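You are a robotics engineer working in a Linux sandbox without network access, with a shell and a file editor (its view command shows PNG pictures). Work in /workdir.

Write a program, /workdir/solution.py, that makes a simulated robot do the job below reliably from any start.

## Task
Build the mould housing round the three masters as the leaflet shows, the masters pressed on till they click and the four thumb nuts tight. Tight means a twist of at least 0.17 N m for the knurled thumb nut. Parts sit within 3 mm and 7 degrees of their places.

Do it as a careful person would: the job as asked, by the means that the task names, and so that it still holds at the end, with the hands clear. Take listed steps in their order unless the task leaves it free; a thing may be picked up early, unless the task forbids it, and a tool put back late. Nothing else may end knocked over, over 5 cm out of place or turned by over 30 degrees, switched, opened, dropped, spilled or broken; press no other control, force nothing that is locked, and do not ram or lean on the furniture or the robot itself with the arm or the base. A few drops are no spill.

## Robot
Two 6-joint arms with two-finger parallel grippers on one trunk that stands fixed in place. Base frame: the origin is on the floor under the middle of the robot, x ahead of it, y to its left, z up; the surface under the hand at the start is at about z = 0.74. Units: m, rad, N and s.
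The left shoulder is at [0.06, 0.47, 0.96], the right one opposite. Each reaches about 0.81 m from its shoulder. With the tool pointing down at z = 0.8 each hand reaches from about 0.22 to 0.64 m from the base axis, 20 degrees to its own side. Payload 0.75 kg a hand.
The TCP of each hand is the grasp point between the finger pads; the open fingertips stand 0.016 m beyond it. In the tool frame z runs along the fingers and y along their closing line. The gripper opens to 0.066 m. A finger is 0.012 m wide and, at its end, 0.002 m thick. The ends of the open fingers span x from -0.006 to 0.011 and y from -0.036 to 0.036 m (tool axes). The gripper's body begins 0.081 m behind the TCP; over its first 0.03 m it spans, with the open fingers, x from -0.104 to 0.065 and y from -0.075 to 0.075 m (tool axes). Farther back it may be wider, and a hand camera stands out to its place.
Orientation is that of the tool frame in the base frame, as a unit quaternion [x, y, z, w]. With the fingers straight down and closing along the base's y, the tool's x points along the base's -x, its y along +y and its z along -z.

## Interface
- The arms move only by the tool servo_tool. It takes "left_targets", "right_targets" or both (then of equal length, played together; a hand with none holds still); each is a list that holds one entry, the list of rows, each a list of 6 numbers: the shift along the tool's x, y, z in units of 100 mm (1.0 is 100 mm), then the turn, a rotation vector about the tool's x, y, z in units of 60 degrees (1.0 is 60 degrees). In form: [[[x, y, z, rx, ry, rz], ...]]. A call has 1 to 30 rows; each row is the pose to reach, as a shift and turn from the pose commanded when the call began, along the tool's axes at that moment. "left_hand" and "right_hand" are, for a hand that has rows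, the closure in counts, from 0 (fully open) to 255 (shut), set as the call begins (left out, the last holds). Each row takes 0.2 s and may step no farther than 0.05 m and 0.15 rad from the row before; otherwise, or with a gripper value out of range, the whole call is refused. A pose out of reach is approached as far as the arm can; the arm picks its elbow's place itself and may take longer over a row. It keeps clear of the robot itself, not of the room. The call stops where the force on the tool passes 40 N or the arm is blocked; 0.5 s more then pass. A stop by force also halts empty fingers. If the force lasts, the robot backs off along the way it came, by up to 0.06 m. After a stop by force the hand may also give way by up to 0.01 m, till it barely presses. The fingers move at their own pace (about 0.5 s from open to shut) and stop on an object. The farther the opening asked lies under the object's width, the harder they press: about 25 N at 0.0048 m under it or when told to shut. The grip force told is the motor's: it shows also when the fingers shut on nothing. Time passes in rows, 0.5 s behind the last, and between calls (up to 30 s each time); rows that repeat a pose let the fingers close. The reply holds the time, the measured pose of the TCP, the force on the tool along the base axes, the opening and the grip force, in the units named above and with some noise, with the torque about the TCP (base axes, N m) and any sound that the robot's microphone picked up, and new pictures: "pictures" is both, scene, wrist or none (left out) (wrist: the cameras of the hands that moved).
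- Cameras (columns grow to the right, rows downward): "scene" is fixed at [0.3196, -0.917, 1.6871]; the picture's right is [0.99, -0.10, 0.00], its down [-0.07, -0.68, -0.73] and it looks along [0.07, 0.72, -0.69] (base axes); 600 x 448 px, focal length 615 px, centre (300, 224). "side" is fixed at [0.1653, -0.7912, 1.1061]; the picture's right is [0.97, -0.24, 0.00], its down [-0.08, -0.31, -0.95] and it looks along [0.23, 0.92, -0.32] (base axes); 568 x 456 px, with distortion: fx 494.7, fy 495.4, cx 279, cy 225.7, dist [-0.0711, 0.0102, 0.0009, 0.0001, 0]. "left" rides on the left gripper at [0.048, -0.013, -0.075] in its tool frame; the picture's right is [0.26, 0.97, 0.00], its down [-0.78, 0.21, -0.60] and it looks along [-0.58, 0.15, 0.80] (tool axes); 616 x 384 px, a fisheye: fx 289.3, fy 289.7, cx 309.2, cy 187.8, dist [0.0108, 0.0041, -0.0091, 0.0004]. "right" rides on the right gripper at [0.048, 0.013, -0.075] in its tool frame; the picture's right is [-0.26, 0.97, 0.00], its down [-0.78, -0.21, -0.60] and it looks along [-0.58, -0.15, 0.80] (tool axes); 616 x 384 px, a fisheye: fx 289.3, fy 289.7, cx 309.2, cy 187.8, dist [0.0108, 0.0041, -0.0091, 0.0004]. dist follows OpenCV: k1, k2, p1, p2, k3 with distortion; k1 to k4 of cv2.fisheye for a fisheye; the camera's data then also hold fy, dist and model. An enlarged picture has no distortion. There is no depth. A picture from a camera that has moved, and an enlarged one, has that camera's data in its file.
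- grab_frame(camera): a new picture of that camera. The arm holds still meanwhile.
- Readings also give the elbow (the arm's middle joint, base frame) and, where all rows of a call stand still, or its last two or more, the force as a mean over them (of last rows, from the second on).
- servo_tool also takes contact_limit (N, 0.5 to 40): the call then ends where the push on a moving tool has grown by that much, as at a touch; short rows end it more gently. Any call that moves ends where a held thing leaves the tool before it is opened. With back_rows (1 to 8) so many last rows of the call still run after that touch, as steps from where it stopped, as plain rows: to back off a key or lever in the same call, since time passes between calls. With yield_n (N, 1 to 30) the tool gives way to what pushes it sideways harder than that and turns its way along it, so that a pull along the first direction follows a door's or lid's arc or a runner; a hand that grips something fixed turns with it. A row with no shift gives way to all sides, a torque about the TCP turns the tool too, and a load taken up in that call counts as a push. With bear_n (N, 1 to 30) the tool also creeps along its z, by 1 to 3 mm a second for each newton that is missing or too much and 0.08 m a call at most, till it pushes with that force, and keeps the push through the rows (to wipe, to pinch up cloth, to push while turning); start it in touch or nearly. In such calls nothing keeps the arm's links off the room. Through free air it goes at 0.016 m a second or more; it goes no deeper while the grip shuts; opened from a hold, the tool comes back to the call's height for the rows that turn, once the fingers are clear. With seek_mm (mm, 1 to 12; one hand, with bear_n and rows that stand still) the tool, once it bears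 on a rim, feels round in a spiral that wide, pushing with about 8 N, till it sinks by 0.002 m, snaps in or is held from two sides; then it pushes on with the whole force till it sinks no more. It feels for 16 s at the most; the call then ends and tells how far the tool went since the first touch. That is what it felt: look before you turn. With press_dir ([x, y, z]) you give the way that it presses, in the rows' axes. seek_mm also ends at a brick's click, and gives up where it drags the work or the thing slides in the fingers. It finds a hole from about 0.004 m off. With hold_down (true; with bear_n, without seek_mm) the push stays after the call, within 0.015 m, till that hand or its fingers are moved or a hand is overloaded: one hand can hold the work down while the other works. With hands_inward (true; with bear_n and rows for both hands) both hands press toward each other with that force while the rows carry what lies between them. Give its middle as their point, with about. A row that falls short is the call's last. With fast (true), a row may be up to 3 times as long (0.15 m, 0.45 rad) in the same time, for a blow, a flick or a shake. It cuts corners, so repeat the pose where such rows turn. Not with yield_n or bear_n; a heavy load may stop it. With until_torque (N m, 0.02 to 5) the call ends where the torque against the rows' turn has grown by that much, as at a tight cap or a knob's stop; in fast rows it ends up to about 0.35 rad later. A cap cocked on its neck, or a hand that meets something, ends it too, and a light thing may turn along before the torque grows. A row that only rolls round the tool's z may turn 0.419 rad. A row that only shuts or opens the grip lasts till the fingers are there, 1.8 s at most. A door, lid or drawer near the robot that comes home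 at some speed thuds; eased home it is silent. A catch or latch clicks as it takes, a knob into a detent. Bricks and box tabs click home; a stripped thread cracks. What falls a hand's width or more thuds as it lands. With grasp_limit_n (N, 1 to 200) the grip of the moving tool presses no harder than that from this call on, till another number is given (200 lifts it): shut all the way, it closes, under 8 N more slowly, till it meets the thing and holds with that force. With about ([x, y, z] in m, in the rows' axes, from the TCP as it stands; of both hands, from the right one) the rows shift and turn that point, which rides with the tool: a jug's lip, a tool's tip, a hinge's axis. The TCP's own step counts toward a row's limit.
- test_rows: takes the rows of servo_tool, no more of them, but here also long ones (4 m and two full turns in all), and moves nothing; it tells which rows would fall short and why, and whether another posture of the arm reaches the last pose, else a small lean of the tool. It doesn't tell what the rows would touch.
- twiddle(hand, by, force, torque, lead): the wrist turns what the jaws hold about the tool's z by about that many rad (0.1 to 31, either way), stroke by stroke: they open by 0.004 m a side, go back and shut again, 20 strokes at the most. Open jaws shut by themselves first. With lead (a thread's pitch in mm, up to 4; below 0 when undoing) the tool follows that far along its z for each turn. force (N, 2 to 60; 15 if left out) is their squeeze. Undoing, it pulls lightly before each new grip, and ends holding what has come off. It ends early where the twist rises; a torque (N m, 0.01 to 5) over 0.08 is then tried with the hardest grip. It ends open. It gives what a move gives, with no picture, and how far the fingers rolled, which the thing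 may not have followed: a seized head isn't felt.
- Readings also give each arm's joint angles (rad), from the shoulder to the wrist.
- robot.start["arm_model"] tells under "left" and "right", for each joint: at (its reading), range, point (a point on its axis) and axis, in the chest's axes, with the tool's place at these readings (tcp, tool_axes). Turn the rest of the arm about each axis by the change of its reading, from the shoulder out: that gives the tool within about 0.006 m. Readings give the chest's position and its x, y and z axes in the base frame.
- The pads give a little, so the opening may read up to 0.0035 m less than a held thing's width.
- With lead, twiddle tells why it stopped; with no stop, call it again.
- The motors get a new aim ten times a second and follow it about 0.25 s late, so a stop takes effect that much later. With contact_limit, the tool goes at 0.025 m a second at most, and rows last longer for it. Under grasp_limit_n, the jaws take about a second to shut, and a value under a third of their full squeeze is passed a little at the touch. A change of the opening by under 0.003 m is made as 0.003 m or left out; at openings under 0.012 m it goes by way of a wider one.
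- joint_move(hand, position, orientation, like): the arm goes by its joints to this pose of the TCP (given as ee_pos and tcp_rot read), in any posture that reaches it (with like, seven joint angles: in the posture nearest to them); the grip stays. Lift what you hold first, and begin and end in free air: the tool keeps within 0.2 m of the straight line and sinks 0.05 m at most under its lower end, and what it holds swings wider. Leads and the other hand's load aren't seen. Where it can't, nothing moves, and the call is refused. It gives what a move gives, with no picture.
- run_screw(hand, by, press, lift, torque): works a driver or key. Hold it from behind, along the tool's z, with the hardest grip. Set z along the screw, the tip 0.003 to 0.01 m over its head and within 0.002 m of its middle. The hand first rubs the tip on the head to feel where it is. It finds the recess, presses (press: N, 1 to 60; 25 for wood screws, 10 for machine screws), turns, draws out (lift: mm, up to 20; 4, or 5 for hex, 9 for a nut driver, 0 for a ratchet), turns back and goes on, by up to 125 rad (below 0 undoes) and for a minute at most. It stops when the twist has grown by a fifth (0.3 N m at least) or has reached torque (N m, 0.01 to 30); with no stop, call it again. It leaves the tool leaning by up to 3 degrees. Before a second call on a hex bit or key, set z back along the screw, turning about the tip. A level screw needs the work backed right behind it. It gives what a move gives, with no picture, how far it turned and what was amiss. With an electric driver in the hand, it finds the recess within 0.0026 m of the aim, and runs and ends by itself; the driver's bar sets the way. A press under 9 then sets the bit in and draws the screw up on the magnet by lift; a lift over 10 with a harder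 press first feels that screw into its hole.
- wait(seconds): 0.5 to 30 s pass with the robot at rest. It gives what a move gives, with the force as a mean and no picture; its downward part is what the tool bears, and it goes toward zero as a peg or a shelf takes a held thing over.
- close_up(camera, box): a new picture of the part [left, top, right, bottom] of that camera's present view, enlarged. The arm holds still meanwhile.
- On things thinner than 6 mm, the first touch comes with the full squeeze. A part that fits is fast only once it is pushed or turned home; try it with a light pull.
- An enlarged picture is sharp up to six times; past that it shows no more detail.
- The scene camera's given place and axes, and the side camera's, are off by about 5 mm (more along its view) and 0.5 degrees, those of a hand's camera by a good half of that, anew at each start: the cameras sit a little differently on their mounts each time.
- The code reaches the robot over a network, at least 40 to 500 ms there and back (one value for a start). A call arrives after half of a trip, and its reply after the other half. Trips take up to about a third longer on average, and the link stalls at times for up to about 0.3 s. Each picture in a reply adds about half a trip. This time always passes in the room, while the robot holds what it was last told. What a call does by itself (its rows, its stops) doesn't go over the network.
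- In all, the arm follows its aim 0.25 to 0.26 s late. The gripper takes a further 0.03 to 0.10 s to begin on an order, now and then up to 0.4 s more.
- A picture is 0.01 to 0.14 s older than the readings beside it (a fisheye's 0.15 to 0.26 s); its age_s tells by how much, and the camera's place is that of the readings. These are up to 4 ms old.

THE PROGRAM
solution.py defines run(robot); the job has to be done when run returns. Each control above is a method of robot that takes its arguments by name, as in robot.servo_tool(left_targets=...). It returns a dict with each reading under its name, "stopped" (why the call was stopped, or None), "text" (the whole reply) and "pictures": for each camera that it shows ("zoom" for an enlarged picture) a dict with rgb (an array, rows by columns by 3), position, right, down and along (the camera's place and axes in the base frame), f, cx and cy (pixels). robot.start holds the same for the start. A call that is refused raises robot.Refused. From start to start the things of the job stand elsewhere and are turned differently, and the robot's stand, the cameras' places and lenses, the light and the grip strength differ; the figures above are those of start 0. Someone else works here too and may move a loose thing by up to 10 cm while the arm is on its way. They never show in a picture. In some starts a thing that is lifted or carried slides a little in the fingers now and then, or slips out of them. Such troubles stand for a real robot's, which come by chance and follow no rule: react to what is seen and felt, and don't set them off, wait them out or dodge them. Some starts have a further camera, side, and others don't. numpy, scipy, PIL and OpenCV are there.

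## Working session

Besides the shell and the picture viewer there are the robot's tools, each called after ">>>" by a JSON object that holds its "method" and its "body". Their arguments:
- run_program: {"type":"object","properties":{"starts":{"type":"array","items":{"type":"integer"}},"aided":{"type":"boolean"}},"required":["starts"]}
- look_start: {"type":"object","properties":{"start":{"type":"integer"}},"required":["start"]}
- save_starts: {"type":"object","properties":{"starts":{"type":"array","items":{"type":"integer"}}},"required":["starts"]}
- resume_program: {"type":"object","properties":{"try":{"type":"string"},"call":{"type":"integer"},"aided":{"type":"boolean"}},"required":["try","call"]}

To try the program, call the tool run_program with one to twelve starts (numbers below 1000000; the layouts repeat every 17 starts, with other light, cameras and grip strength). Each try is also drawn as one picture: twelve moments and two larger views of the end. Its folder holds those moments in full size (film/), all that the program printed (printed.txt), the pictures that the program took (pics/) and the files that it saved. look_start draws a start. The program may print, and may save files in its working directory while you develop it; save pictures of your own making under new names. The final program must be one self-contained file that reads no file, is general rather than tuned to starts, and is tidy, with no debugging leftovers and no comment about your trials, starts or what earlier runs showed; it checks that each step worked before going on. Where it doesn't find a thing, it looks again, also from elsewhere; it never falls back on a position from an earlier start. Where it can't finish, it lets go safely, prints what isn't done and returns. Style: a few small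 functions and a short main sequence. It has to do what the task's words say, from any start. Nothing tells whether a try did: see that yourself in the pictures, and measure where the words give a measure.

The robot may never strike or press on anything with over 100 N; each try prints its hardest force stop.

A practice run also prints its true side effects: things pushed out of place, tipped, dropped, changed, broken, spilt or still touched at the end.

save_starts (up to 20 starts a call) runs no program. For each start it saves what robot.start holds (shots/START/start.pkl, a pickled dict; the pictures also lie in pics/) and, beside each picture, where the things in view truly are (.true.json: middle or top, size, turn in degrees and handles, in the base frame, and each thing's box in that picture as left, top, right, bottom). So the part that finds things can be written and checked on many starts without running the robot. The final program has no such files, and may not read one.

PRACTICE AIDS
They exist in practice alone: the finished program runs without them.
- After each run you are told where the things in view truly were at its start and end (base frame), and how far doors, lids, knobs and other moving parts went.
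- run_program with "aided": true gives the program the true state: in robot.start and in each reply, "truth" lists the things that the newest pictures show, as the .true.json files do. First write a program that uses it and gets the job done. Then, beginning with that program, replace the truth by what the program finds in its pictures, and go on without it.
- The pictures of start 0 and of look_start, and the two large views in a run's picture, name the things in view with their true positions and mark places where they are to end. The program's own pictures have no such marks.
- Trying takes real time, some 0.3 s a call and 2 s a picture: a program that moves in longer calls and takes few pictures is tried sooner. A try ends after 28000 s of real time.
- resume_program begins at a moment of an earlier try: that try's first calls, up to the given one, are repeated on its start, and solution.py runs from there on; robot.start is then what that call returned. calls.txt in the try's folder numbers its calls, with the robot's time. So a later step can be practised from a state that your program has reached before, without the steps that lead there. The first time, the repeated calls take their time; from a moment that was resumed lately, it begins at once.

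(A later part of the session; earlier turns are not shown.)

```bash
cd /workdir; cat src/k_nuts.py src/m_main.py; cat dev/t_track.py
```

```text
# ---------------------------------------------------------------- screwing the nuts down

PITCH, NUT_OPENING, TURN = 0.8 * MM, 38 * MM, 2 * np.pi
TIGHT, WRIST_FRICTION, HOLD_DOWN = 0.17, 0.11, 16
ON_FRAME, ON_RIM = [(0, 72, 54)], [(-12, 86, 3), (12, 86, 3), (-56, 20, 3), (-56, 42, 3)]


def longest_run(flags):
    edges = np.flatnonzero(np.diff(np.r_[0, flags, 0])).reshape(-1, 2)
    return slice(*max(edges, key=np.ptp, default=(0, 0)))


def stroke_arc(bench, arm, thing, step=2.5 * DEG):
    """The best clockwise sweep of grasps round a nut's axis: the first grasp, from the nut's middle, and the angle."""
    relief, options = bench.relief(thing), []
    seated = shift(*thing.T[:2, 3], the_frame(bench).T[2, 3] + FRAME.half[2] + NUT.half[2])
    for grasp, _, _ in grasps(0, [(0, 0, 0.5)], (0, 15, 25, 35, 42, 48, 54)):
        lean = round(np.arccos(min(-grasp[2, 2], 1)) / DEG)
        arc = rot_z(-np.arange(0, 2 * TURN, step)) @ grasp @ shift(0 if lean else 3 * MM)
        joints = arm.joints(seated @ arc)
        fine = (arm.slack(seated @ arc) > 0.04) & (arm.slack(shift(z=25 * MM) @ seated @ arc) > 0)
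        fine[1:] &= abs(np.diff(joints, axis=0)).max(1) < 3.3 * step
        fine[fine] = relief.room(shift(z=-1.5 * MM) @ seated @ arc[fine], hand_points(19)) == 3
        for elbow, worth in ((0.55, 0.5), (0.65, 0.75), (0.8, 1)) if lean else ((0.6, 1),):
            run = longest_run(fine & (joints[:, 2] > elbow))
            spare = max(run.stop - run.start - 1 - int(168 * DEG / step), 0)
            span = (run.stop - run.start - 1 - spare) * step
            options.append((worth * span * np.exp(-lean / 60), arc[run.start + spare // 2], span))
    _, first, span = best_of(options)
    if span < 15 * DEG:
        raise Trouble("the " + arm.name + " hand cannot turn the nut")
    return first, span


def holding_poses(bench, arm):
    """Where the shut hand may press, and at what cost: on the plate's rim, or on the frame once a nut clamps that."""
    frame, clamped = the_frame(bench), any(slot.done for slot in bench.slots if slot.kind is NUT)
    points = apply(bench.plate, np.multiply(ON_FRAME if clamped else ON_RIM, (MM, MM * arm.side, MM)))
    relief, hand = bench.relief() if clamped else bench.relief(frame), hand_points(0)
    poses, costs = map(np.concatenate, zip(*(prodding(arm, relief, point, (15, 30, 38, 45, 55)) for point in points)))
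    poses, costs = poses[np.isfinite(costs)], costs[np.isfinite(costs)]
    clearance = FRAME.shape.distance(apply(inv(frame.T) @ poses, hand[hand[:, 2] < -10 * MM])).min(1)
    room = np.minimum(relief.room(shift(z=-15 * MM) @ poses, hand[hand[:, 2] < -65 * MM]), relief.room(poses @ shift(z=-40 * MM), hand))
    clear = (clearance > 4 * MM) & (room > 1)
    return poses[clear], (costs + 15 * MM / clearance)[clear]


def hold_down(bench, arm, sweep):
    """Press the housing onto the board with the shut fingers, clear of the other hand's sweep."""
    poses, costs = holding_poses(bench, arm)
    spare = np.min([hand_gap(T, 19, poses) for T in sweep], 0, initial=60 * MM) - 20 * MM
    if not (spare > 0).any():
        raise Trouble("the " + arm.name + " hand cannot hold the housing down")
    goal = poses[np.argmin(costs + 30 * MM / np.maximum(spare, 1e-9))]
    approach = Approach(arm, goal, axis=-goal[:3, 2])
    travel(bench, arm, goal @ shift(z=-40 * MM), 0)
    approach.swoop(10 * MM)
    approach.line_up(2 * MM, 3)
    approach.swoop(0)
    for rows in 4, 2:
        approach.push(min(arm.load - HOLD_DOWN, 0) * UP, rows)
    debug_step(approach, "hold %s" % v6(inv(bench.plate) @ arm.tool @ pose(FINGERTIP))[:3])
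    if arm.load < HOLD_DOWN / 2 or apply(goal - arm.tool, FINGERTIP)[2] > 9 * MM:
        raise Trouble("the " + arm.name + " hand misses the housing")
    return approach


class Strokes:
    """One hand at a nut on its stud: it grips, turns along an arc, lets go and goes back."""

    def __init__(self, bench, arm, slot):
        self.bench, self.arm, self.slot, self.thing = bench, arm, slot, slot.thing
        self.thing.T = pose(self.thing.T[:3, 3])
        self.first, self.span = stroke_arc(bench, arm, slot.thing)
        self.at, self.count, self.idle = self.span / 2, 0, [WRIST_FRICTION] * 2
        self.pace = np.clip(5 / max(np.hypot(*self.first[:2, 2]), 0.1), 7.6, 23) * DEG

    def pose(self, at):
        return pose(self.thing.T[:3, 3]) @ rot_z(-at) @ self.first

    def look(self):
        if not sight(self.bench, self.arm, self.thing, doubt((2.5, 2.5, 0.7), (0.3, 0.3, 0.01))):
            raise Trouble("the nut is not seen on its stud")

    def arrive(self):
        look_at_slot(self.bench, self.arm, self.slot)
        self.look()
        approach = Approach(self.arm, self.pose(self.at))
        approach.swoop(10 * MM)
        approach.sink(0.5 * MM, 4 * MM)

    def move(self, end, opening=None, press=0.0):
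        """Go to a place on the arc, aiming lower by press; if the grip is to change, the fingers first get time for that."""
        stops = np.linspace(self.at, end, int(abs(end - self.at) / self.pace) + 2)
        fast, self.at = abs(stops[1] - stops[0]) > 8 * DEG, end
        stops = np.r_[stops[:1].repeat(0 if opening is None else 2), stops[1:]]
        poses = shift(z=-press * np.minimum(np.arange(len(stops)) / 3, 1)) @ self.pose(stops)
        if not self.arm.follow(poses, opening, free=bool(opening), fast=fast):
            raise Trouble("the " + self.arm.name + " arm was stopped at the nut")

    def regrip(self):
        """Open and go back to the arc's start, once more if the arm does not settle at the nut's height there."""
        for _ in range(3):
            self.move(0, NUT_OPENING)
            if self.count % max(round(TURN / self.span), 2) == 0:
                self.look()
            approach, self.count = Approach(self.arm, self.pose(0)), self.count + 1
            debug_step(approach, "regrip")
            if approach.height < -3 * MM:
                approach.climb(-2.5 * MM, 4 * MM)
            if approach.height > 2.5 * MM:
                approach.sink(1.5 * MM, 2 * MM)
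            approach.line_up(2 * MM, 2)
            if abs(approach.height) < 3.5 * MM:
                break
            self.move(min(self.span, 30 * DEG), NUT_OPENING)
        else:
            self.move(0, NUT_OPENING)

    def stroke(self, angle):
        """Go on along the arc with the nut in the fingers, by an angle at the most; gives how far."""
        for _ in range(4):
            if not self.count or self.at > self.span - 4 * DEG or Approach(self.arm, self.pose(self.at)).stray > 4.5 * MM:
                self.regrip()
            start = self.at
            self.move(min(start + angle, self.span), None if start else 0, 2 * MM * (self.slot.turned < 0.8 * TURN))
            if self.arm.width > 19 * MM:
                return self.at - start
            self.count = 0
        raise Trouble("the " + self.arm.name + " hand keeps losing the nut")

    def turn(self, angle):
        """Turn the nut on; gives the twist that then works against the turn, beyond the friction of the joints."""
        angle = self.stroke(angle)
        self.slot.turned += angle
        self.thing.T = shift(z=-angle * PITCH / TURN * (self.slot.turned < 6 * TURN)) @ self.thing.T
        moment = self.arm.reply[self.arm.name + "_moment"][2]
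        if self.slot.turned < 5 * TURN:
            self.idle.append(moment)
        debug_turn(self)
        return moment - np.median(self.idle)

    def tighten(self):
        """Whole strokes while the nut is far from the frame, shorter ones then, and small ones once it bears."""
        while self.slot.turned + self.span < 5.3 * TURN:
            self.turn(self.span)
        twists, efforts, limit = [], 0, max(self.slot.turned, 5 * TURN) + 4 * TURN
        while self.slot.turned < limit and efforts < 60:
            bears = max(twists[-7:], default=0) > 0.09
            twists.append(self.turn((9 if bears else 43) * DEG))
            efforts += bears
            wanted = TIGHT + 0.07 * np.clip(1.5 - efforts / 20, 0, 1)
            if twists[-1] >= wanted and max(twists[:-1], default=0) >= wanted - 0.04:
                debug_wrench(self, twists)
                return
        raise Trouble("the nut does not get tight")

    def leave(self):
        self.arm.follow(self.arm.tool[None], NUT_OPENING, 2)
        Approach(self.arm, self.arm.tool).swoop(25 * MM)


def screw_down(bench, slot):
    """With the other hand holding the housing, run a nut down and tighten it."""
    arm = bench.arms[int(slot.T[1, 3] < 0)]
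    strokes = Strokes(bench, arm, slot)
    park(bench, bench.other(arm))
    travel(bench, arm, shift(z=25 * MM) @ strokes.pose(strokes.at), NUT_OPENING)
    holder = hold_down(bench, bench.other(arm), strokes.pose(np.linspace(0, strokes.span, 16)))
    strokes.arrive()
    strokes.tighten()
    strokes.leave()
    strokes.look()
    holder.ease()
    holder.swoop(40 * MM)


# ---------------------------------------------------------------- the job

def get_ready(bench):
    """Find the base plate, calibrate both arms on it and find all the parts."""
    left, right = bench.arms
    park(bench, right)
    bench.calibration = Calibration(bench.arms, find_plate(bench, left))
    bench.board = bench.plate = bench.calibration.plate
    for arm in bench.arms:
        park(bench, bench.other(arm))
        calibrate(bench, arm)
    take_stock(bench)


def loose(bench, kind):
    return [thing for thing in bench.things if thing.kind is kind and thing.slot is None]


def fit_between_posts(bench, slot):
    """Set a wall's slot midway between its two posts as they truly stand."""
    posts = apply(inv(bench.plate), [thing.T[:3, 3] for thing in bench.things if thing.kind is POST])
    ends = apply(slot.T, np.outer((1, -1), (0, slot.kind.half[1], 0)))
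    a, b = posts[np.linalg.norm(posts - ends[:, None], axis=2).argmin(1)]
    slot.T = shift(*(a + b)[:2] / 2, slot.T[2, 3]) @ rot_z(np.arctan2(*(a - b)[1::-1]) - np.pi / 2)


def move_aside(bench, thing):
    """Lay a part down somewhere else, where it is in nobody's way and easy to take."""
    plan = Plan(bench, thing, next(slot for slot in bench.slots[::-1] if slot.kind is thing.kind), detour=True)
    cost, arm, *grasp = plan.first_grasp()
    debug_plan(thing, cost, arm, *grasp)
    if cost < np.inf and pick(bench, arm, thing, *grasp):
        put_down(bench, arm, plan.next_move(arm)[1])
    return cost < np.inf


def fetch_early(bench):
    """Bring forward the parts that the growing housing would shut off from the hands."""
    for thing in loose(bench, POST) + loose(bench, NUT):
        if thing.T[0, 3] < bench.plate[0, 3] - 0.06 or gap(thing.T, bench.plate)[0] > 0.2:
            continue
        last = max(k for k, slot in enumerate(bench.slots) if slot.kind is thing.kind)
        to_come = [Thing(slot.kind, bench.plate @ slot.T) for slot in bench.slots[:last] if slot.thing is None]
        now, later = (pick_costs(bench, bench.relief(thing, also=also), thing).min() for also in ([], to_come))
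        if later > now + 3:
            move_aside(bench, thing)


def make_room(bench, thing):
    """Move aside the loose neighbour that is most in the way of grasping a part; tells whether there was one."""
    near = [t for t in bench.things if t is not thing and t.slot is None and t.kind.topple and gap(t.T, thing.T)[0] < 0.15]
    near.sort(key=lambda t: -np.isfinite(pick_costs(bench, bench.relief(thing, t), thing)).sum())
    return any(move_aside(bench, t) for t in near[:2])


def carry(bench, thing, slot):
    """Take a part into its slot, gripping it anew on the way as often as it takes; gives the last approach."""
    for _ in range(9):
        if not any(arm.held for arm in bench.arms):
            plan = Plan(bench, thing, slot)
            cost, arm, *grasp = plan.first_grasp()
            debug_plan(thing, cost, arm, *grasp)
            if cost == np.inf and make_room(bench, thing):
                continue
            if cost == np.inf:
                break
            if not pick(bench, arm, thing, *grasp):
                continue
        move, goal = plan.next_move(arm)
        debug_move(arm, move, goal)
        if move == "seat":
            return insert(bench, arm, slot, goal)
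        if move == "pass":
            arm = hand_over(bench, arm, *goal)
        else:
            put_down(bench, arm, goal)
    raise Trouble("no way is found to take the " + thing.kind.name + " to its place")


def seat(bench, slot):
    """Put a part into its slot, let it go and see that it stays."""
    if not loose(bench, slot.kind):
        raise Trouble("no " + slot.kind.name + " is found")
    fetch_early(bench)
    things = loose(bench, slot.kind)
    thing = things[0] if len(things) == 1 else min(things, key=lambda thing: Plan(bench, thing, slot).first_grasp()[0])
    approach, slot.turned = carry(bench, thing, slot), 0
    if slot.kind in MASTERS:
        push_till_click(bench, approach, 24)
    let_go(bench, approach.arm)
    look_at_slot(bench, approach.arm, slot)
    seats = bench.plate @ slot.T @ thing.kind.likes
    thing.T = seats[gap(seats, thing.T)[1].argmin()]
    least = GOOD_MATCH + 0.07 * (slot.kind in WALLS)
    seen = sight(bench, approach.arm, thing, doubt((1.2, 1.2, 0.8), (0.3, 0.3, 2)), least=least) and sits(bench, thing, slot)
    if not seen and not (slot.kind in MASTERS and clicked(bench)):
        raise Trouble("the " + slot.kind.name + " is not seen in its place")
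    return thing


def fill(bench, slot):
    """One line of the leaflet: the part in its place and, if it is to be, pressed on or screwed tight."""
    if slot.kind in WALLS:
        fit_between_posts(bench, slot)
    slot.thing = next((thing for thing in loose(bench, slot.kind) if sits(bench, thing, slot)), None) or seat(bench, slot)
    slot.thing.slot = slot
    if slot.kind in MASTERS and not clicked(bench):
        press_home(bench, slot.thing)
        if not clicked(bench):
            raise Trouble("the " + slot.kind.name + " does not click")
    if slot.kind is NUT:
        screw_down(bench, slot)
    slot.done = True


def set_aside(bench, arm):
    """Leave what a hand still holds in the slot that it has reached, or else on the nearest free place."""
    thing = arm.held
    thing.T = arm.tool @ arm.hold
    if any(sits(bench, thing, slot) for slot in bench.slots if slot.kind is thing.kind):
        return let_go(bench, arm)
    Approach(arm, arm.tool).climb(25 * MM)
    relief, level = bench.relief(thing), settled(bench, thing.kind, arm.tool @ arm.hold)
    level = pose((0, 0, level[2, 3] - apply(level, thing.kind.shape.corners)[:, 2].min()), level[:3, :3])
    poses = (free_spots(bench, relief)[:, None] @ rot_z(np.arange(24) * 15 * DEG) @ level).reshape(-1, 4, 4)
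    costs = strain(arm, relief, poses @ inv(arm.hold), arm.width) + 9 * (relief.room(shift(z=MM) @ poses, thing.kind.shape.skin(4 * MM)) < 3)
    put_down(bench, arm, poses[costs.argmin()])


def free_hands(bench):
    """Let go of everything safely and take both hands out of the way."""
    for arm in sorted(bench.arms, key=lambda arm: -arm.width):
        if arm.holding:
            with contextlib.suppress(Trouble):
                set_aside(bench, arm)
        arm.held = None
        if gap(arm.tool, rest_pose(arm))[0] > 0.03:
            arm.grip(min(arm.width + 14 * MM, OPENING) if arm.width > MM else 0)
            arm.follow(arm.way(arm.tool, raised(arm, arm.tool, 0.06), 10 * MM), free=False)
    for arm in sorted(bench.arms, key=lambda arm: -arm.tool[2, 3]):
        park(bench, arm)


def persist(bench, step, *arguments, tries=7):
    """Do a step; after a mishap free the hands, look at everything anew and try again."""
    for arm in bench.arms:
        arm.unlucky.clear()
    for attempt in range(tries):
        try:
            if attempt:
                free_hands(bench)
            if attempt and not bench.blind:
                take_stock(bench, afresh=attempt % 3 == 0)
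            return step(bench, *arguments)
        except (Trouble, bench.robot.Refused) as trouble:
            print("Mishap:", trouble)
            for arm in bench.arms:
                arm.unlucky.append(arm.tool)
            debug_trouble(bench)
    raise Trouble("too many mishaps")


def run(robot):
    bench = Bench(robot)
    try:
        persist(bench, get_ready, tries=3)
        for slot in bench.slots:
            persist(bench, fill, slot)
    except Trouble:
        print("Not done:", ", ".join(slot.kind.name for slot in bench.slots if not slot.done))
    with contextlib.suppress(Trouble):
        persist(bench, free_hands, tries=2)
"""replay the slot pictures of the nut steps through track_plate"""
exec(open('/workdir/dev/o.py').read())
import re,glob
np.set_printoptions(precision=1,suppress=True,linewidth=200)
K={k.name:k for k in KIT}; FITS=[]
g['debug_plate']=lambda b,v,fit,c,s:FITS.append(fit)
def pictures(d):
    calls=[int(l.split()[0]) for l in open(d+'/calls.txt') if 'close_up' in l or 'grab_frame' in l]
    files=sorted((f for f in os.listdir(d+'/pics') if f.endswith('json') and not f.startswith('000')),key=lambda f:int(f.split('_')[0]))
    assert len(calls)==len(files); return {c:d+'/pics/'+f[:-5] for c,f in zip(calls,files)}
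def view_of(f,S,side,width):
    p=json.load(open(f+'.json')); p['rgb']=cv2.imread(f+'.png')[...,::-1].copy(); v=View(p)
    (mount,bias),(e,eye,*_)=S['mounts'][side],S['arms'][side]; sh=np.array([.06,.47*(1-2*side),.96])
    tool=corrected(sh,bias@v.T@inv(mount),e); v.T=tool@eye; v.screens=[(finger_shape(round(width/2/MM)),tool)]; return v
def looks(d):
    L=open(d+'/log.txt').read().split('\n'); P=pictures(d); S=pickle.load(open(d+'/state12.pkl','rb')); slot=0
    for i,l in enumerate(L):
        m=re.search(r'=== slot (\d+)',l)
        if m: slot=int(m[1])
        m=re.match(r'\[(\d+) \d+\]\s+(\d+) byframe',l)
        if not m or slot<12: continue
        c,n=int(m[1]),int(m[2]); pre='held' in L[i-1]
        if not pre and not re.search(r'%d nut  fit'%(n+2),L[i+2]): continue
        o=obs(d.split('/')[-1],n-1 if pre else n+2); fs=[P[c]] if 'zoom' in P[c] else [P[c-1],P[c]]
        if 'zoom' not in fs[0]: continue
        side=np.argmin([gap(view_of(fs[0],S,s,o['width']).T,o['v'].T)[0] for s in (0,1)])
        yield slot,n,pre,'hold' in L[i-1],o,[view_of(f,S,side,o['width']) for f in fs],L[i+1]
if __name__=='__main__':
  for d in sorted(glob.glob('/workdir/runs/'+sys.argv[1])):
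    S=pickle.load(open(d+'/state12.pkl','rb')); x=S['cal'][0]; B=pose(x[:3])@rot_z(x[3]); slots=leaflet()
    relation=inv(S['plate'])@[T for n,T,s in S['things'] if n=='frame'][0]; plate=S['plate']
    for slot,n,pre,hold,o,views,old in looks(d):
        b=bench_for(B,plate); b.things=[Thing(K[a],T) for a,T in o['things']]+[Thing(NUT,o['T'])]
        for t in b.things[:-1]:
            if gap(t.T,o['plate'])[0]<.12 and t.T[2,3]>.77: t.slot=1; t.T=plate@inv(o['plate'])@t.T
        fr=the_frame(b); fr.T=plate@relation; FITS.clear()
        try: track_plate(b,views)
        except Trouble as e: print('TROUBLE',e)
        plate=b.plate; relation=inv(plate)@fr.T; stud=apply(plate,slots[slot].T[:3,3]); s=unit(stud-views[0].T[:3,3]); sd=unit(np.cross(s,UP)); e=(o['T'][:3,3]-stud)*1000
        print(d[-8:],slot,n,'pre ' if pre else 'hold' if hold else 'post','th %2.0f'%(np.arccos(-s[2])/DEG),' '.join('%.2f/%d'%(f.support,f.count) for f in FITS),'plate',rel(B,plate)[[0,1,4]],'old',re.search(r'plate (.*)',old)[1],'stud-frame',(stud-apply(fr.T,apply(inv(relation@shift()),[0,0,0])*0)-apply(pose(R=plate[:3,:3]),slots[slot].T[:3,3]))[:2]*1000,'' if pre else 'nut side %.1f up %.1f'%(e@sd,e@np.cross(sd,s)),flush=True)
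```

```bash
cd /workdir; cat src/c_vision.py; cat exp/lib.py
```

```text
# ---------------------------------------------------------------- pictures

GOOD_MATCH, FAIR_MATCH, SURE_MATCH = 0.3, 0.45, 0.53


class View:
    """A picture and its camera; T takes the camera's axes (right, down, along) to the base frame."""

    def __init__(self, picture):
        self.rgb = picture["rgb"]
        axes = np.c_[picture["right"], picture["down"], picture["along"]]
        self.T = pose(picture["position"], Rotation.from_matrix(axes).as_matrix())
        self.focal = np.array([picture["f"], picture.get("fy", picture["f"])])
        self.centre = np.array([picture["cx"], picture["cy"]]) - 0.5
        self.fisheye = picture.get("model") == "fisheye"
        self.dist = picture.get("dist", np.zeros(4))
        self.size = np.array(self.rgb.shape[1::-1])
        self.screens, self.slopes = [], {}

    def smooth(self):
        return cv2.GaussianBlur(self.rgb, (0, 0), 0.7)

    def white(self):
        bright = (self.rgb.min(2) > 0.8 * self.rgb.max(2)) & (self.rgb[..., 1] > 0.7 * np.percentile(self.rgb[..., 1], 98))
        return np.median(self.rgb[bright], 0) if bright.sum() > 500 else np.full(3, 200)

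    def bend(self, a):
        k = self.dist
        if self.fisheye:
            return a * (1 + a ** 2 * (k[0] + a ** 2 * (k[1] + a ** 2 * (k[2] + a ** 2 * k[3]))))
        return a * (1 + a ** 2 * (k[0] + a ** 2 * k[1]))

    def project(self, points):
        """Pixels of points given in the camera's axes."""
        off = np.maximum(np.hypot(points[..., 0], points[..., 1]), 1e-9)
        if self.fisheye:
            a = np.minimum(np.arctan2(off, points[..., 2]), 1.4)
        else:
            a = np.minimum(off / np.maximum(points[..., 2], 1e-6), 1.7)
        return points[..., :2] * (self.bend(a) / off)[..., None] * self.focal + self.centre

    def pixels(self, points):
        return self.project(apply(inv(self.T), points))

    def rays(self, pixels):
        """Directions in the base frame in which these pixels look."""
        flat = (np.asarray(pixels, float) - self.centre) / self.focal
        bent = np.maximum(np.linalg.norm(flat, axis=-1, keepdims=True), 1e-9)
        a = bent
        for _ in range(5):
            a = a + bent - self.bend(a)
        a = a if self.fisheye else np.arctan(a)
        return np.concatenate([flat / bent * np.sin(a), np.cos(a)], -1) @ self.T[:3, :3].T

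    def ground(self, pixels, height):
        """Where the pixels' rays meet a level plane."""
        rays = self.rays(pixels)
        return self.T[:3, 3] + rays * (height - self.T[2, 3]) / np.minimum(rays[..., 2:], -1e-3)

    def inside(self, pixels, margin=3):
        return ((pixels > margin) & (pixels < self.size - 1 - margin)).all(-1)

    def sample(self, pixels, image=None):
        image = self.rgb if image is None else image
        grid = np.asarray(pixels, np.float32).reshape(len(pixels), -1, 2)
        colours = cv2.remap(image, grid, None, cv2.INTER_LINEAR, borderMode=cv2.BORDER_REPLICATE)
        return colours.reshape(pixels.shape[:-1] + image.shape[2:]).astype(np.float32)

    def shows(self, grid, screens=()):
        """Where a fine grid of points is not hidden."""
        coarse = grid[1::3, 1::3]
        seen = self.clear(coarse.reshape(-1, 3), screens, 3 * MM).reshape(coarse.shape[:2]).astype(np.uint8)
        return cv2.resize(seen, grid.shape[1::-1], interpolation=cv2.INTER_NEAREST) > 0

    def slope(self, tone, blur):
        """The gradient of a tone's level, or of the brightness."""
        if (tone, blur) not in self.slopes:
            blurred = cv2.GaussianBlur(self.rgb.astype(np.float32), (0, 0), 0.7 * blur)
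            level = tone_level(blurred, TONES[tone]) if tone else blurred.mean(2)
            self.slopes[tone, blur] = np.dstack(np.gradient(level)[::-1]) * blur
        return self.slopes[tone, blur]

    def clear(self, points, screens=(), grow=1.0 * MM):
        """Which points of the base frame are in the picture and not behind one of the screens."""
        seen = self.inside(self.pixels(points))
        for shape, T in list(screens) + self.screens:
            back = inv(T)
            seen[seen] = ~shape.hides(apply(back, self.T[:3, 3]), apply(back, points[seen]), grow)
        return seen


def tone_level(colours, tone):
    """How much of a tone the colours have, on about the scale of the grey levels."""
    r, g, b = np.moveaxis(colours, -1, 0)
    light = 40 + (r + g + b) / 3
    if tone == "white":
        return np.minimum(np.minimum(r, g), b)
    if tone == "black":
        return -1.5 * np.maximum(np.maximum(r, g), b)
    excess = {"red": r - np.maximum(g, b), "orange": r - b, "purple": (r + b) / 2 - g,
              "brass": (r + g) / 2 - b, "blue": b - r}[tone]
    return 120 * excess / light


def visible_edges(view, shape, T, screens=(), limit=500):
    """The shape's edge points that show in the view, their pixels and their outward normals there."""
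    edges, eye = shape.edges, apply(inv(T), view.T[:3, 3])
    sight = unit(eye - edges["at"])
    a, b = (sight * edges["face"]).sum(1), (sight * edges["other"]).sum(1)
    outline = (a > 0) != (b > 0)
    shows = np.choose(edges["kind"], [outline, (a > 0) | (b > 0), a > 0.1])
    shows &= np.abs((sight * edges["along"]).sum(1)) < 0.97
    edges, outline = edges[shows], outline[shows]
    shows = view.clear(apply(T, edges["at"]), screens)
    shows[shows] = ~shape.hides(eye, edges["at"][shows], -0.15 * MM)
    keep = np.flatnonzero(shows)[::int(shows.sum() // limit) + 1]
    edges = edges[keep]
    edges["tone"][~outline[keep] & (edges["kind"] == CREASE) & (edges["tone"] != 1)] = 0
    local = inv(view.T) @ T
    at = view.project(apply(local, edges["at"]))
    normal = unit(view.project(apply(local, edges["at"] + 0.1 * MM * edges["along"])) - at) @ [[0, -1], [1, 0]]
    outward = np.where((edges["kind"] == MARK)[:, None] | (edges["tone"] == 1)[:, None],
                       edges["other"], edges["face"] + edges["other"])
    outward = view.project(apply(local, edges["at"] + 0.1 * MM * outward)) - at
    return edges, at, normal * np.where((outward * normal).sum(1) < 0, -1, 1)[:, None]


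def edge_strength(view, edges, at, normal, reach):
    """Contrast across each edge point, for every pixel from -reach to reach along its normal."""
    steps = np.arange(-reach - 1, reach + 2)
    line = at[:, None] + steps[:, None] * normal[:, None]
    side = normal[:, None, ::-1] * [1, -1]
    colours = sum(view.sample(line + k * side) for k in (-1.5, 0, 1.5)) / 3
    strength = np.linalg.norm(colours[:, 2:] - colours[:, :-2], axis=2) / np.sqrt(3)
    for tone in set(edges["tone"]) - {0}:
        mine = edges["tone"] == tone
        level = tone_level(colours[mine], TONES[tone])
        strength[mine] = np.maximum(level[:, :-2] - level[:, 2:], 0)
    return strength * view.inside(line[:, 1:-1], 1)


def edge_peaks(strength, count=4):
    """Offsets and weights of the strongest steps in each row."""
    left, mid, right = strength[:, :-2], strength[:, 1:-1], strength[:, 2:]
    height = np.where((mid > left) & (mid >= right) & (mid > 4), mid, 0)
    offset = np.arange(mid.shape[1]) - mid.shape[1] // 2 + 0.5 * (right - left) / np.maximum(2 * mid - left - right, 1e-3)
    best = np.argsort(-height, 1)[:, :count]
    height = np.take_along_axis(height, best, 1)
    return np.take_along_axis(offset, best, 1), height ** 2 / (height ** 2 + 15 ** 2)


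def edge_rates(view, T, points, normal):
    """How far the edge points move along their normals for each small motion of the pose."""
    local = inv(view.T) @ T
    at = view.project(apply(local, points))
    moves = [np.broadcast_to(axis, points.shape) for axis in np.eye(3)] + [np.cross(axis, points) for axis in np.eye(3)]
    moved = view.project(apply(local, points + 1e-5 * np.array(moves)))
    return ((moved - at) * normal).sum(2).T / 1e-5


class Fit:
    """A pose found in pictures: support is the share of the edge points that were seen where expected."""

    def __init__(self, T, support=0.0, count=0, information=None):
        self.T, self.support, self.count, self.information = T, support, count, information
        self.trusted = support > FAIR_MATCH and count > 30


def fit_pose(views, shape, T, spread, screens=(), reaches=(14, 7, 4)):
    """Refine a shape's pose on its edges; spread is the doubt (6 x 6 covariance) in its own axes."""
    prior, expected = np.linalg.inv(spread), T
    for reach in reaches:
        rates, offsets, weights, tones = [], [], [], []
        for view in views:
            edges, at, normal = visible_edges(view, shape, T, screens)
            if len(edges):
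                offset, weight = edge_peaks(edge_strength(view, edges, at, normal, reach))
                rates.append(edge_rates(view, T, edges["at"], normal))
                offsets.append(offset)
                weights.append(weight)
                tones.append(edges["tone"])
        if sum(map(len, rates)) < 12:
            return Fit(expected, information=prior)
        rates, offsets, weights, tones = map(np.concatenate, (rates, offsets, weights, tones))
        drift, step = to_vector(inv(expected) @ T), np.zeros(6)
        for width in np.geomspace(reach / 2.5, max(reach / 8, 0.6), 7):
            miss = offsets - (rates @ step)[:, None]
            share = weights * np.exp(-0.5 * (miss / width) ** 2)
            share /= share.sum(1, keepdims=True) + 0.1
            trust = share.sum(1) / (2.5 * width) ** 2
            information = rates.T @ (rates * trust[:, None])
            pull = rates.T @ (share * offsets).sum(1) / (2.5 * width) ** 2
            step = np.linalg.solve(information + prior, pull - prior @ drift)
        T = T @ from_vector(step)
    leeway = np.maximum(0.3 * MM * np.linalg.norm(rates[:, :3], axis=1), 1)[:, None]
    found = (weights * np.exp(-0.5 * ((offsets - (rates @ step)[:, None]) / leeway) ** 2)).max(1)
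    support = np.average(found, weights=np.where((tones == 0) & (leeway[:, 0] > 1), 0.3, 1))
    return Fit(T, support, len(rates), information)


def slid(views, shape, T, slides, blur, screens=()):
    """How well a shape's edges match after the best of some shifts, and its pose then."""
    score, count = np.zeros(len(slides)), 20
    for view in views:
        edges, at, normal = visible_edges(view, shape, T, screens, 150)
        offsets = view.pixels(T[:3, 3] + slides) - view.pixels(T[:3, 3])
        count += len(edges)
        for tone in set(edges["tone"]):
            mine = edges["tone"] == tone
            pixels = at[mine] + offsets[:, None]
            fall = -(view.sample(pixels, view.slope(tone, blur)) * normal[mine]).sum(2)
            score += (np.clip(fall if tone else 0.6 * abs(fall), 0, 20 if tone else 10) * view.inside(pixels)).sum(1)
    return score.max() / count, pose(slides[score.argmax()]) @ T


def nudged(view, shape, guesses, reach):
    """The guess whose edges match best when it is slid across the picture by up to reach pixels."""
    stride, middle = max(reach // 18, 2), guesses[0][:3, 3]
    rays = view.rays(view.pixels(middle) + np.mgrid[-reach:reach + 1:stride, -reach:reach + 1:stride].reshape(2, -1).T)
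    slides = view.T[:3, 3] + rays * np.linalg.norm(middle - view.T[:3, 3]) - middle
    return best_of(slid([view], shape, T, slides, stride) for T in guesses)[1]


import pickle, time, os, traceback
np.set_printoptions(precision=1,suppress=True,linewidth=200)
KINDS={'egg':EGG,'cone':CONE,'crystal':CRYSTAL,'post':POST,'long':LONG_WALL,'short':SHORT_WALL,'frame':FRAME,'nut':NUT}
def v6(T): return to_vector(T)*([1000]*3+[1/DEG]*3)
class Counted:
    def __init__(s,robot,n=0): s.r,s.n,s.start,s.Refused=robot,n,robot.start,robot.Refused; s.t=robot.start['time']; s.truth=None
    def __getattr__(s,k):
        f=getattr(s.r,k)
        def g(**kw):
            s.n+=1; r=f(**kw); s.t=r.get('time',s.t)
            if r.get('stopped'): log('   STOP',k,r['stopped'],[l for l in r['text'].split('\n') if not l.startswith(('left_','right_','chest','time','left joints','right joints'))])
            for l in r['text'].split('\n'):
                if l.startswith('heard'): log('   ',l)
            return r
        return g
BENCH=[None]; _init=Bench.__init__
def init(self,robot): _init(self,robot); BENCH[0]=self
Bench.__init__=init
ROB=[None]; LOG=open('log.txt','w',buffering=1)
def log(*a): print('[%d %.0f]'%(ROB[0].n,ROB[0].t),*a,file=LOG)
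def save_state(bench,slots,f):
    pickle.dump(dict(n=bench.robot.n,plate=bench.plate,droop=[a.droop for a in bench.arms],mounts=[(a.mount,a.bias) for a in bench.arms],cal=(bench.calibration.x,bench.calibration.eyes,bench.calibration.sightings),arms=[(a.errors,a.eye,a.aim,a.hold,bench.things.index(a.held) if a.held else None) for a in bench.arms],
      things=[(t.kind.name,t.T,None if t.slot is None else slots.index(t.slot)) for t in bench.things],slots=[(s.T,s.done) for s in slots],pics={k:v for k,v in bench.robot.start['pictures'].items() if k in('left','right')}),open(f,'wb'))
def load_state(robot,f):
    S=pickle.load(open(f,'rb')); robot.start['pictures']=S['pics']; robot.n=S.get('n',0); b=Bench(robot); b.blind=False; slots=b.slots
    b.calibration=Calibration(b.arms,np.eye(4)); b.calibration.x,b.calibration.eyes,b.calibration.sightings=S['cal']
    b.board=b.calibration.plate; b.plate=S.get('plate',b.board)
    for s,(T,d) in zip(slots,S.get('slots',[])): s.T,s.done=T,d
    for a,d in zip(b.arms,S.get('droop',[])): a.droop=d
    for a,d in zip(b.arms,S.get('mounts',[])): a.mount,a.bias=d
    for n,T,sl in S['things']:
        t=Thing([k for k in KINDS.values() if k.name==n][0],T); b.things.append(t)
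        if sl is not None: t.slot=slots[sl]; slots[sl].thing=t
    for a,(e,eye,aim,hold,k) in zip(b.arms,S['arms']): a.errors,a.eye,a.aim,a.hold=e,eye,aim,hold; a.held=None if k is None else b.things[k]; a.adrift=False
    return b,slots
NS=[0]
def snap(view,items=(),tag=''):
    im=view.rgb[...,::-1].copy()
    for k,(shape,T) in enumerate(items):
        e,at,n=visible_edges(view,shape,T,[x for x in items if x[1] is not T],limit=1500)
        for p in at: cv2.circle(im,(int(p[0]*16),int(p[1]*16)),10,[(255,0,255),(0,255,255),(255,255,0)][k%3],-1,cv2.LINE_AA,4)
    cv2.putText(im,tag,(5,18),0,.6,(0,0,255),2); NS[0]+=1; cv2.imwrite('s%03d.jpg'%NS[0],im)
def rel(bench,T):
    R=inv(bench.board)@T; return np.r_[R[:3,3]*1000,np.arccos(np.clip(R[2,2],-1,1))/DEG,np.arctan2(*(R[1::-1,2] if abs(R[2,2])<.9 else R[1::-1,0]))/DEG]
def err(arm,T): return np.r_[(arm.tool[:3,3]-T[:3,3])*1000,v6(arm.tool@inv(T))[3:]]
def truth(bench,thing):
    tr=bench.robot.grab_frame(camera='scene').get('truth') or []
    key=[n for n,v in KINDS.items() if v is thing.kind][0]; c=[t for t in tr if key in t['name']]
    if not c: return None
    P=np.round((bench.board[:3,3]-(.47,.04,.763))/.05)*.05+(.47,.04,.763)
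    t=min(c,key=lambda t:np.linalg.norm(t['centre']-P-rel(bench,thing.T)[:3]*MM))
    return np.r_[(t['centre']-P)*1000,t['tilt'],t['yaw']]
OBS=[]
def keep(view): return {k:v for k,v in vars(view).items() if k not in('screens','slopes')}
def debug_fit(bench,arm,view,thing,fit):
    tag='%d %s %s'%(NS[0]+1,thing.kind.name,'held' if arm.held is thing else '')
    snap(view,[(thing.kind.shape,fit.T)],tag); log('  ',tag,'fit',rel(bench,fit.T),'sup %.2f'%fit.support,fit.count,'change',v6(inv(thing.T)@fit.T))
    pickle.dump(dict(kind=thing.kind.name,T=fit.T,T0=thing.T,held=arm.held is thing,view=keep(view),width=arm.width,tool=arm.tool,plate=bench.plate,things=[(t.kind.name,t.T) for t in bench.things if t is not thing],board=bench.board),open('o%03d.pkl'%NS[0],'wb'))
def debug_plate(bench,view,fit,covers,shape):
    sc=view.screens; view.screens=sc+covers; snap(view,[(shape,fit.T)],'%d plate'%(NS[0]+1)); view.screens=sc; log('  ',NS[0],'plate' if shape is PLATE else 'byframe',rel(bench,fit.T),'sup %.2f'%fit.support,fit.count)
def debug_step(ap,tag): (steplog if tag=='regrip' else log)('    %s h %.1f stray %.2f load %.1f w %.1f'%(tag,ap.height*1000,ap.stray*1000,ap.arm.load,ap.arm.width*1000))
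STEPS=open('steps.txt','w',buffering=1)
def steplog(s): print('[%d]'%ROB[0].n,s,file=STEPS)
_step=Approach.step
def step(self,rise,gain=.6):
    _step(self,rise,gain); a=self.arm; steplog('%s dz %.1f h %.1f miss %s rot %s load %.1f w %.1f'%(a.name[0],rise*1000,self.height*1000,(apply(a.tool,self.focus)-apply(self.goal,self.focus))[:2]*1000,v6(a.tool@inv(self.goal))[3:],a.load,a.width*1000))
Approach.step=step
def debug_turn(s):
    a=s.arm; r=a.reply; M=np.array(r[a.name+'_moment']); o=s.bench.other(a).name
    steplog('   turn %.0f at %.0f %s Mv %.2f w %.1f ff %.0f F %s hold %.0f'%(s.slot.turned/DEG,s.at/DEG,err(a,s.pose(s.at)),M[2],a.width*1000,r[a.name+'_finger_force'],np.array(r[a.name+'_force']),r[o+'_force'][2]))
def debug_wrench(s,tw): log('   TIGHT idle %.3f:'%np.median(s.idle),' '.join('%.0f'%(100*t) for t in tw),'turned %.0f'%(s.slot.turned/DEG),s.arm.name,'span %.0f'%(s.span/DEG),'lean %.0f'%(np.arccos(min(-s.first[2,2],1))/DEG))
def debug_stock(bench,survey):
    log('STOCK',len(survey.views),'views; missing',[(k.name,missing(bench,k)) for k in KIT if missing(bench,k)],'cpu %.0f'%time.process_time())
    log('   '+'; '.join('%s %s'%(t.kind.name,rel(bench,t.T).round().astype(int).tolist()) for t in bench.things if t.slot is None))
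    pickle.dump(dict(views=[keep(w)|dict(tool=w.screens[0][1]) for w in survey.views],board=bench.board,plate=bench.plate,things=[(t.kind.name,t.T,t.slot is not None) for t in bench.things]),open('survey%d.pkl'%bench.robot.n,'wb'))
def debug_plan(thing,cost,arm,skew,like,number): log(' plan',thing.kind.name,rel(BENCH[0],thing.T).round(),'skew %.0f'%(skew/DEG) if skew else '','cost %.1f'%cost,arm.name,'angle %.0f w %.0f'%(np.arccos(-thing.kind.grasps[number][2,2])/DEG,thing.kind.widths[number]/MM),'cpu %.0f'%time.process_time())
def debug_move(arm,move,goal): goal=goal[0] if move=='pass' else goal; log('  ',move,arm.name,'lean %.0f'%(np.arccos(np.clip(-(goal@inv(arm.hold))[2,2],-1,1))/DEG),v6(goal)[:3])
def debug_trouble(bench):
    log('TROUBLE',' < '.join('%s:%d'%(f.name,f.lineno) for f in traceback.extract_tb(sys.exc_info()[2])[::-1]),sys.exc_info()[1]); TROUBLES.append(1)
    if len(TROUBLES)>MAXTROUBLE: raise SystemError('enough')
import sys
TROUBLES=[]; MAXTROUBLE=8; RESUME=None; LAST=99
def run(robot):
    robot=ROB[0]=Counted(robot); k=-1
    try:
        if RESUME: bench,slots=load_state(robot,'/workdir/runs/'+RESUME.replace('#',os.getcwd().split('start')[-1].split('_')[0].split('/')[0]))
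        else:
            bench=Bench(robot); slots=bench.slots; persist(bench,get_ready,tries=3); C=bench.calibration; log('plate',v6(bench.plate),'res %.2f'%np.std(C.misses(C.x)[31:]))
        for k,slot in enumerate(slots):
            if k>LAST: break
            if slot.done: continue
            save_state(bench,slots,'state%d.pkl'%k); log('=== slot',k,slot.kind.name)
            persist(bench,fill,slot)
        save_state(bench,slots,'state%d.pkl'%(k+(k<=LAST)))
        persist(bench,free_hands,tries=2); log('DONE'); print('DONE')
    except (Trouble,SystemError) as e:
        log('GAVE UP',e); print('GAVE UP at',k)
        with contextlib.suppress(Trouble): free_hands(bench)
    print('calls',robot.n,'time %.0f'%robot.t,'cpu %.0f'%time.process_time())

_al=Arm.view
def _view(self,reply,camera): ROB[0].truth=reply.get('truth'); return _al(self,reply,camera)
Arm.view=_view
def debug_thread(bench,arm,e,line,touching):
    sd=unit(np.cross(line,UP)); up=np.cross(sd,line); e=e*1000; tr=[t for t in (ROB[0].truth or []) if 'nut' in t['name']]
    t=min(tr,key=lambda t:np.linalg.norm(t['centre']-arm.held.T[:3,3])) if tr else None
    log('    THREAD','touch' if touching else 'air','off %.2f side %.2f up %.2f depth %.1f theta %.0f xyz'%(np.hypot(e@sd,e@up),e@sd,e@up,e@line,np.arccos(-line[2])/DEG),e,'tilt %.1f'%(np.arccos(min(arm.held.T[2,2],1))/DEG),'load %.1f'%arm.load,t and (t['centre'],t['tilt']))
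```

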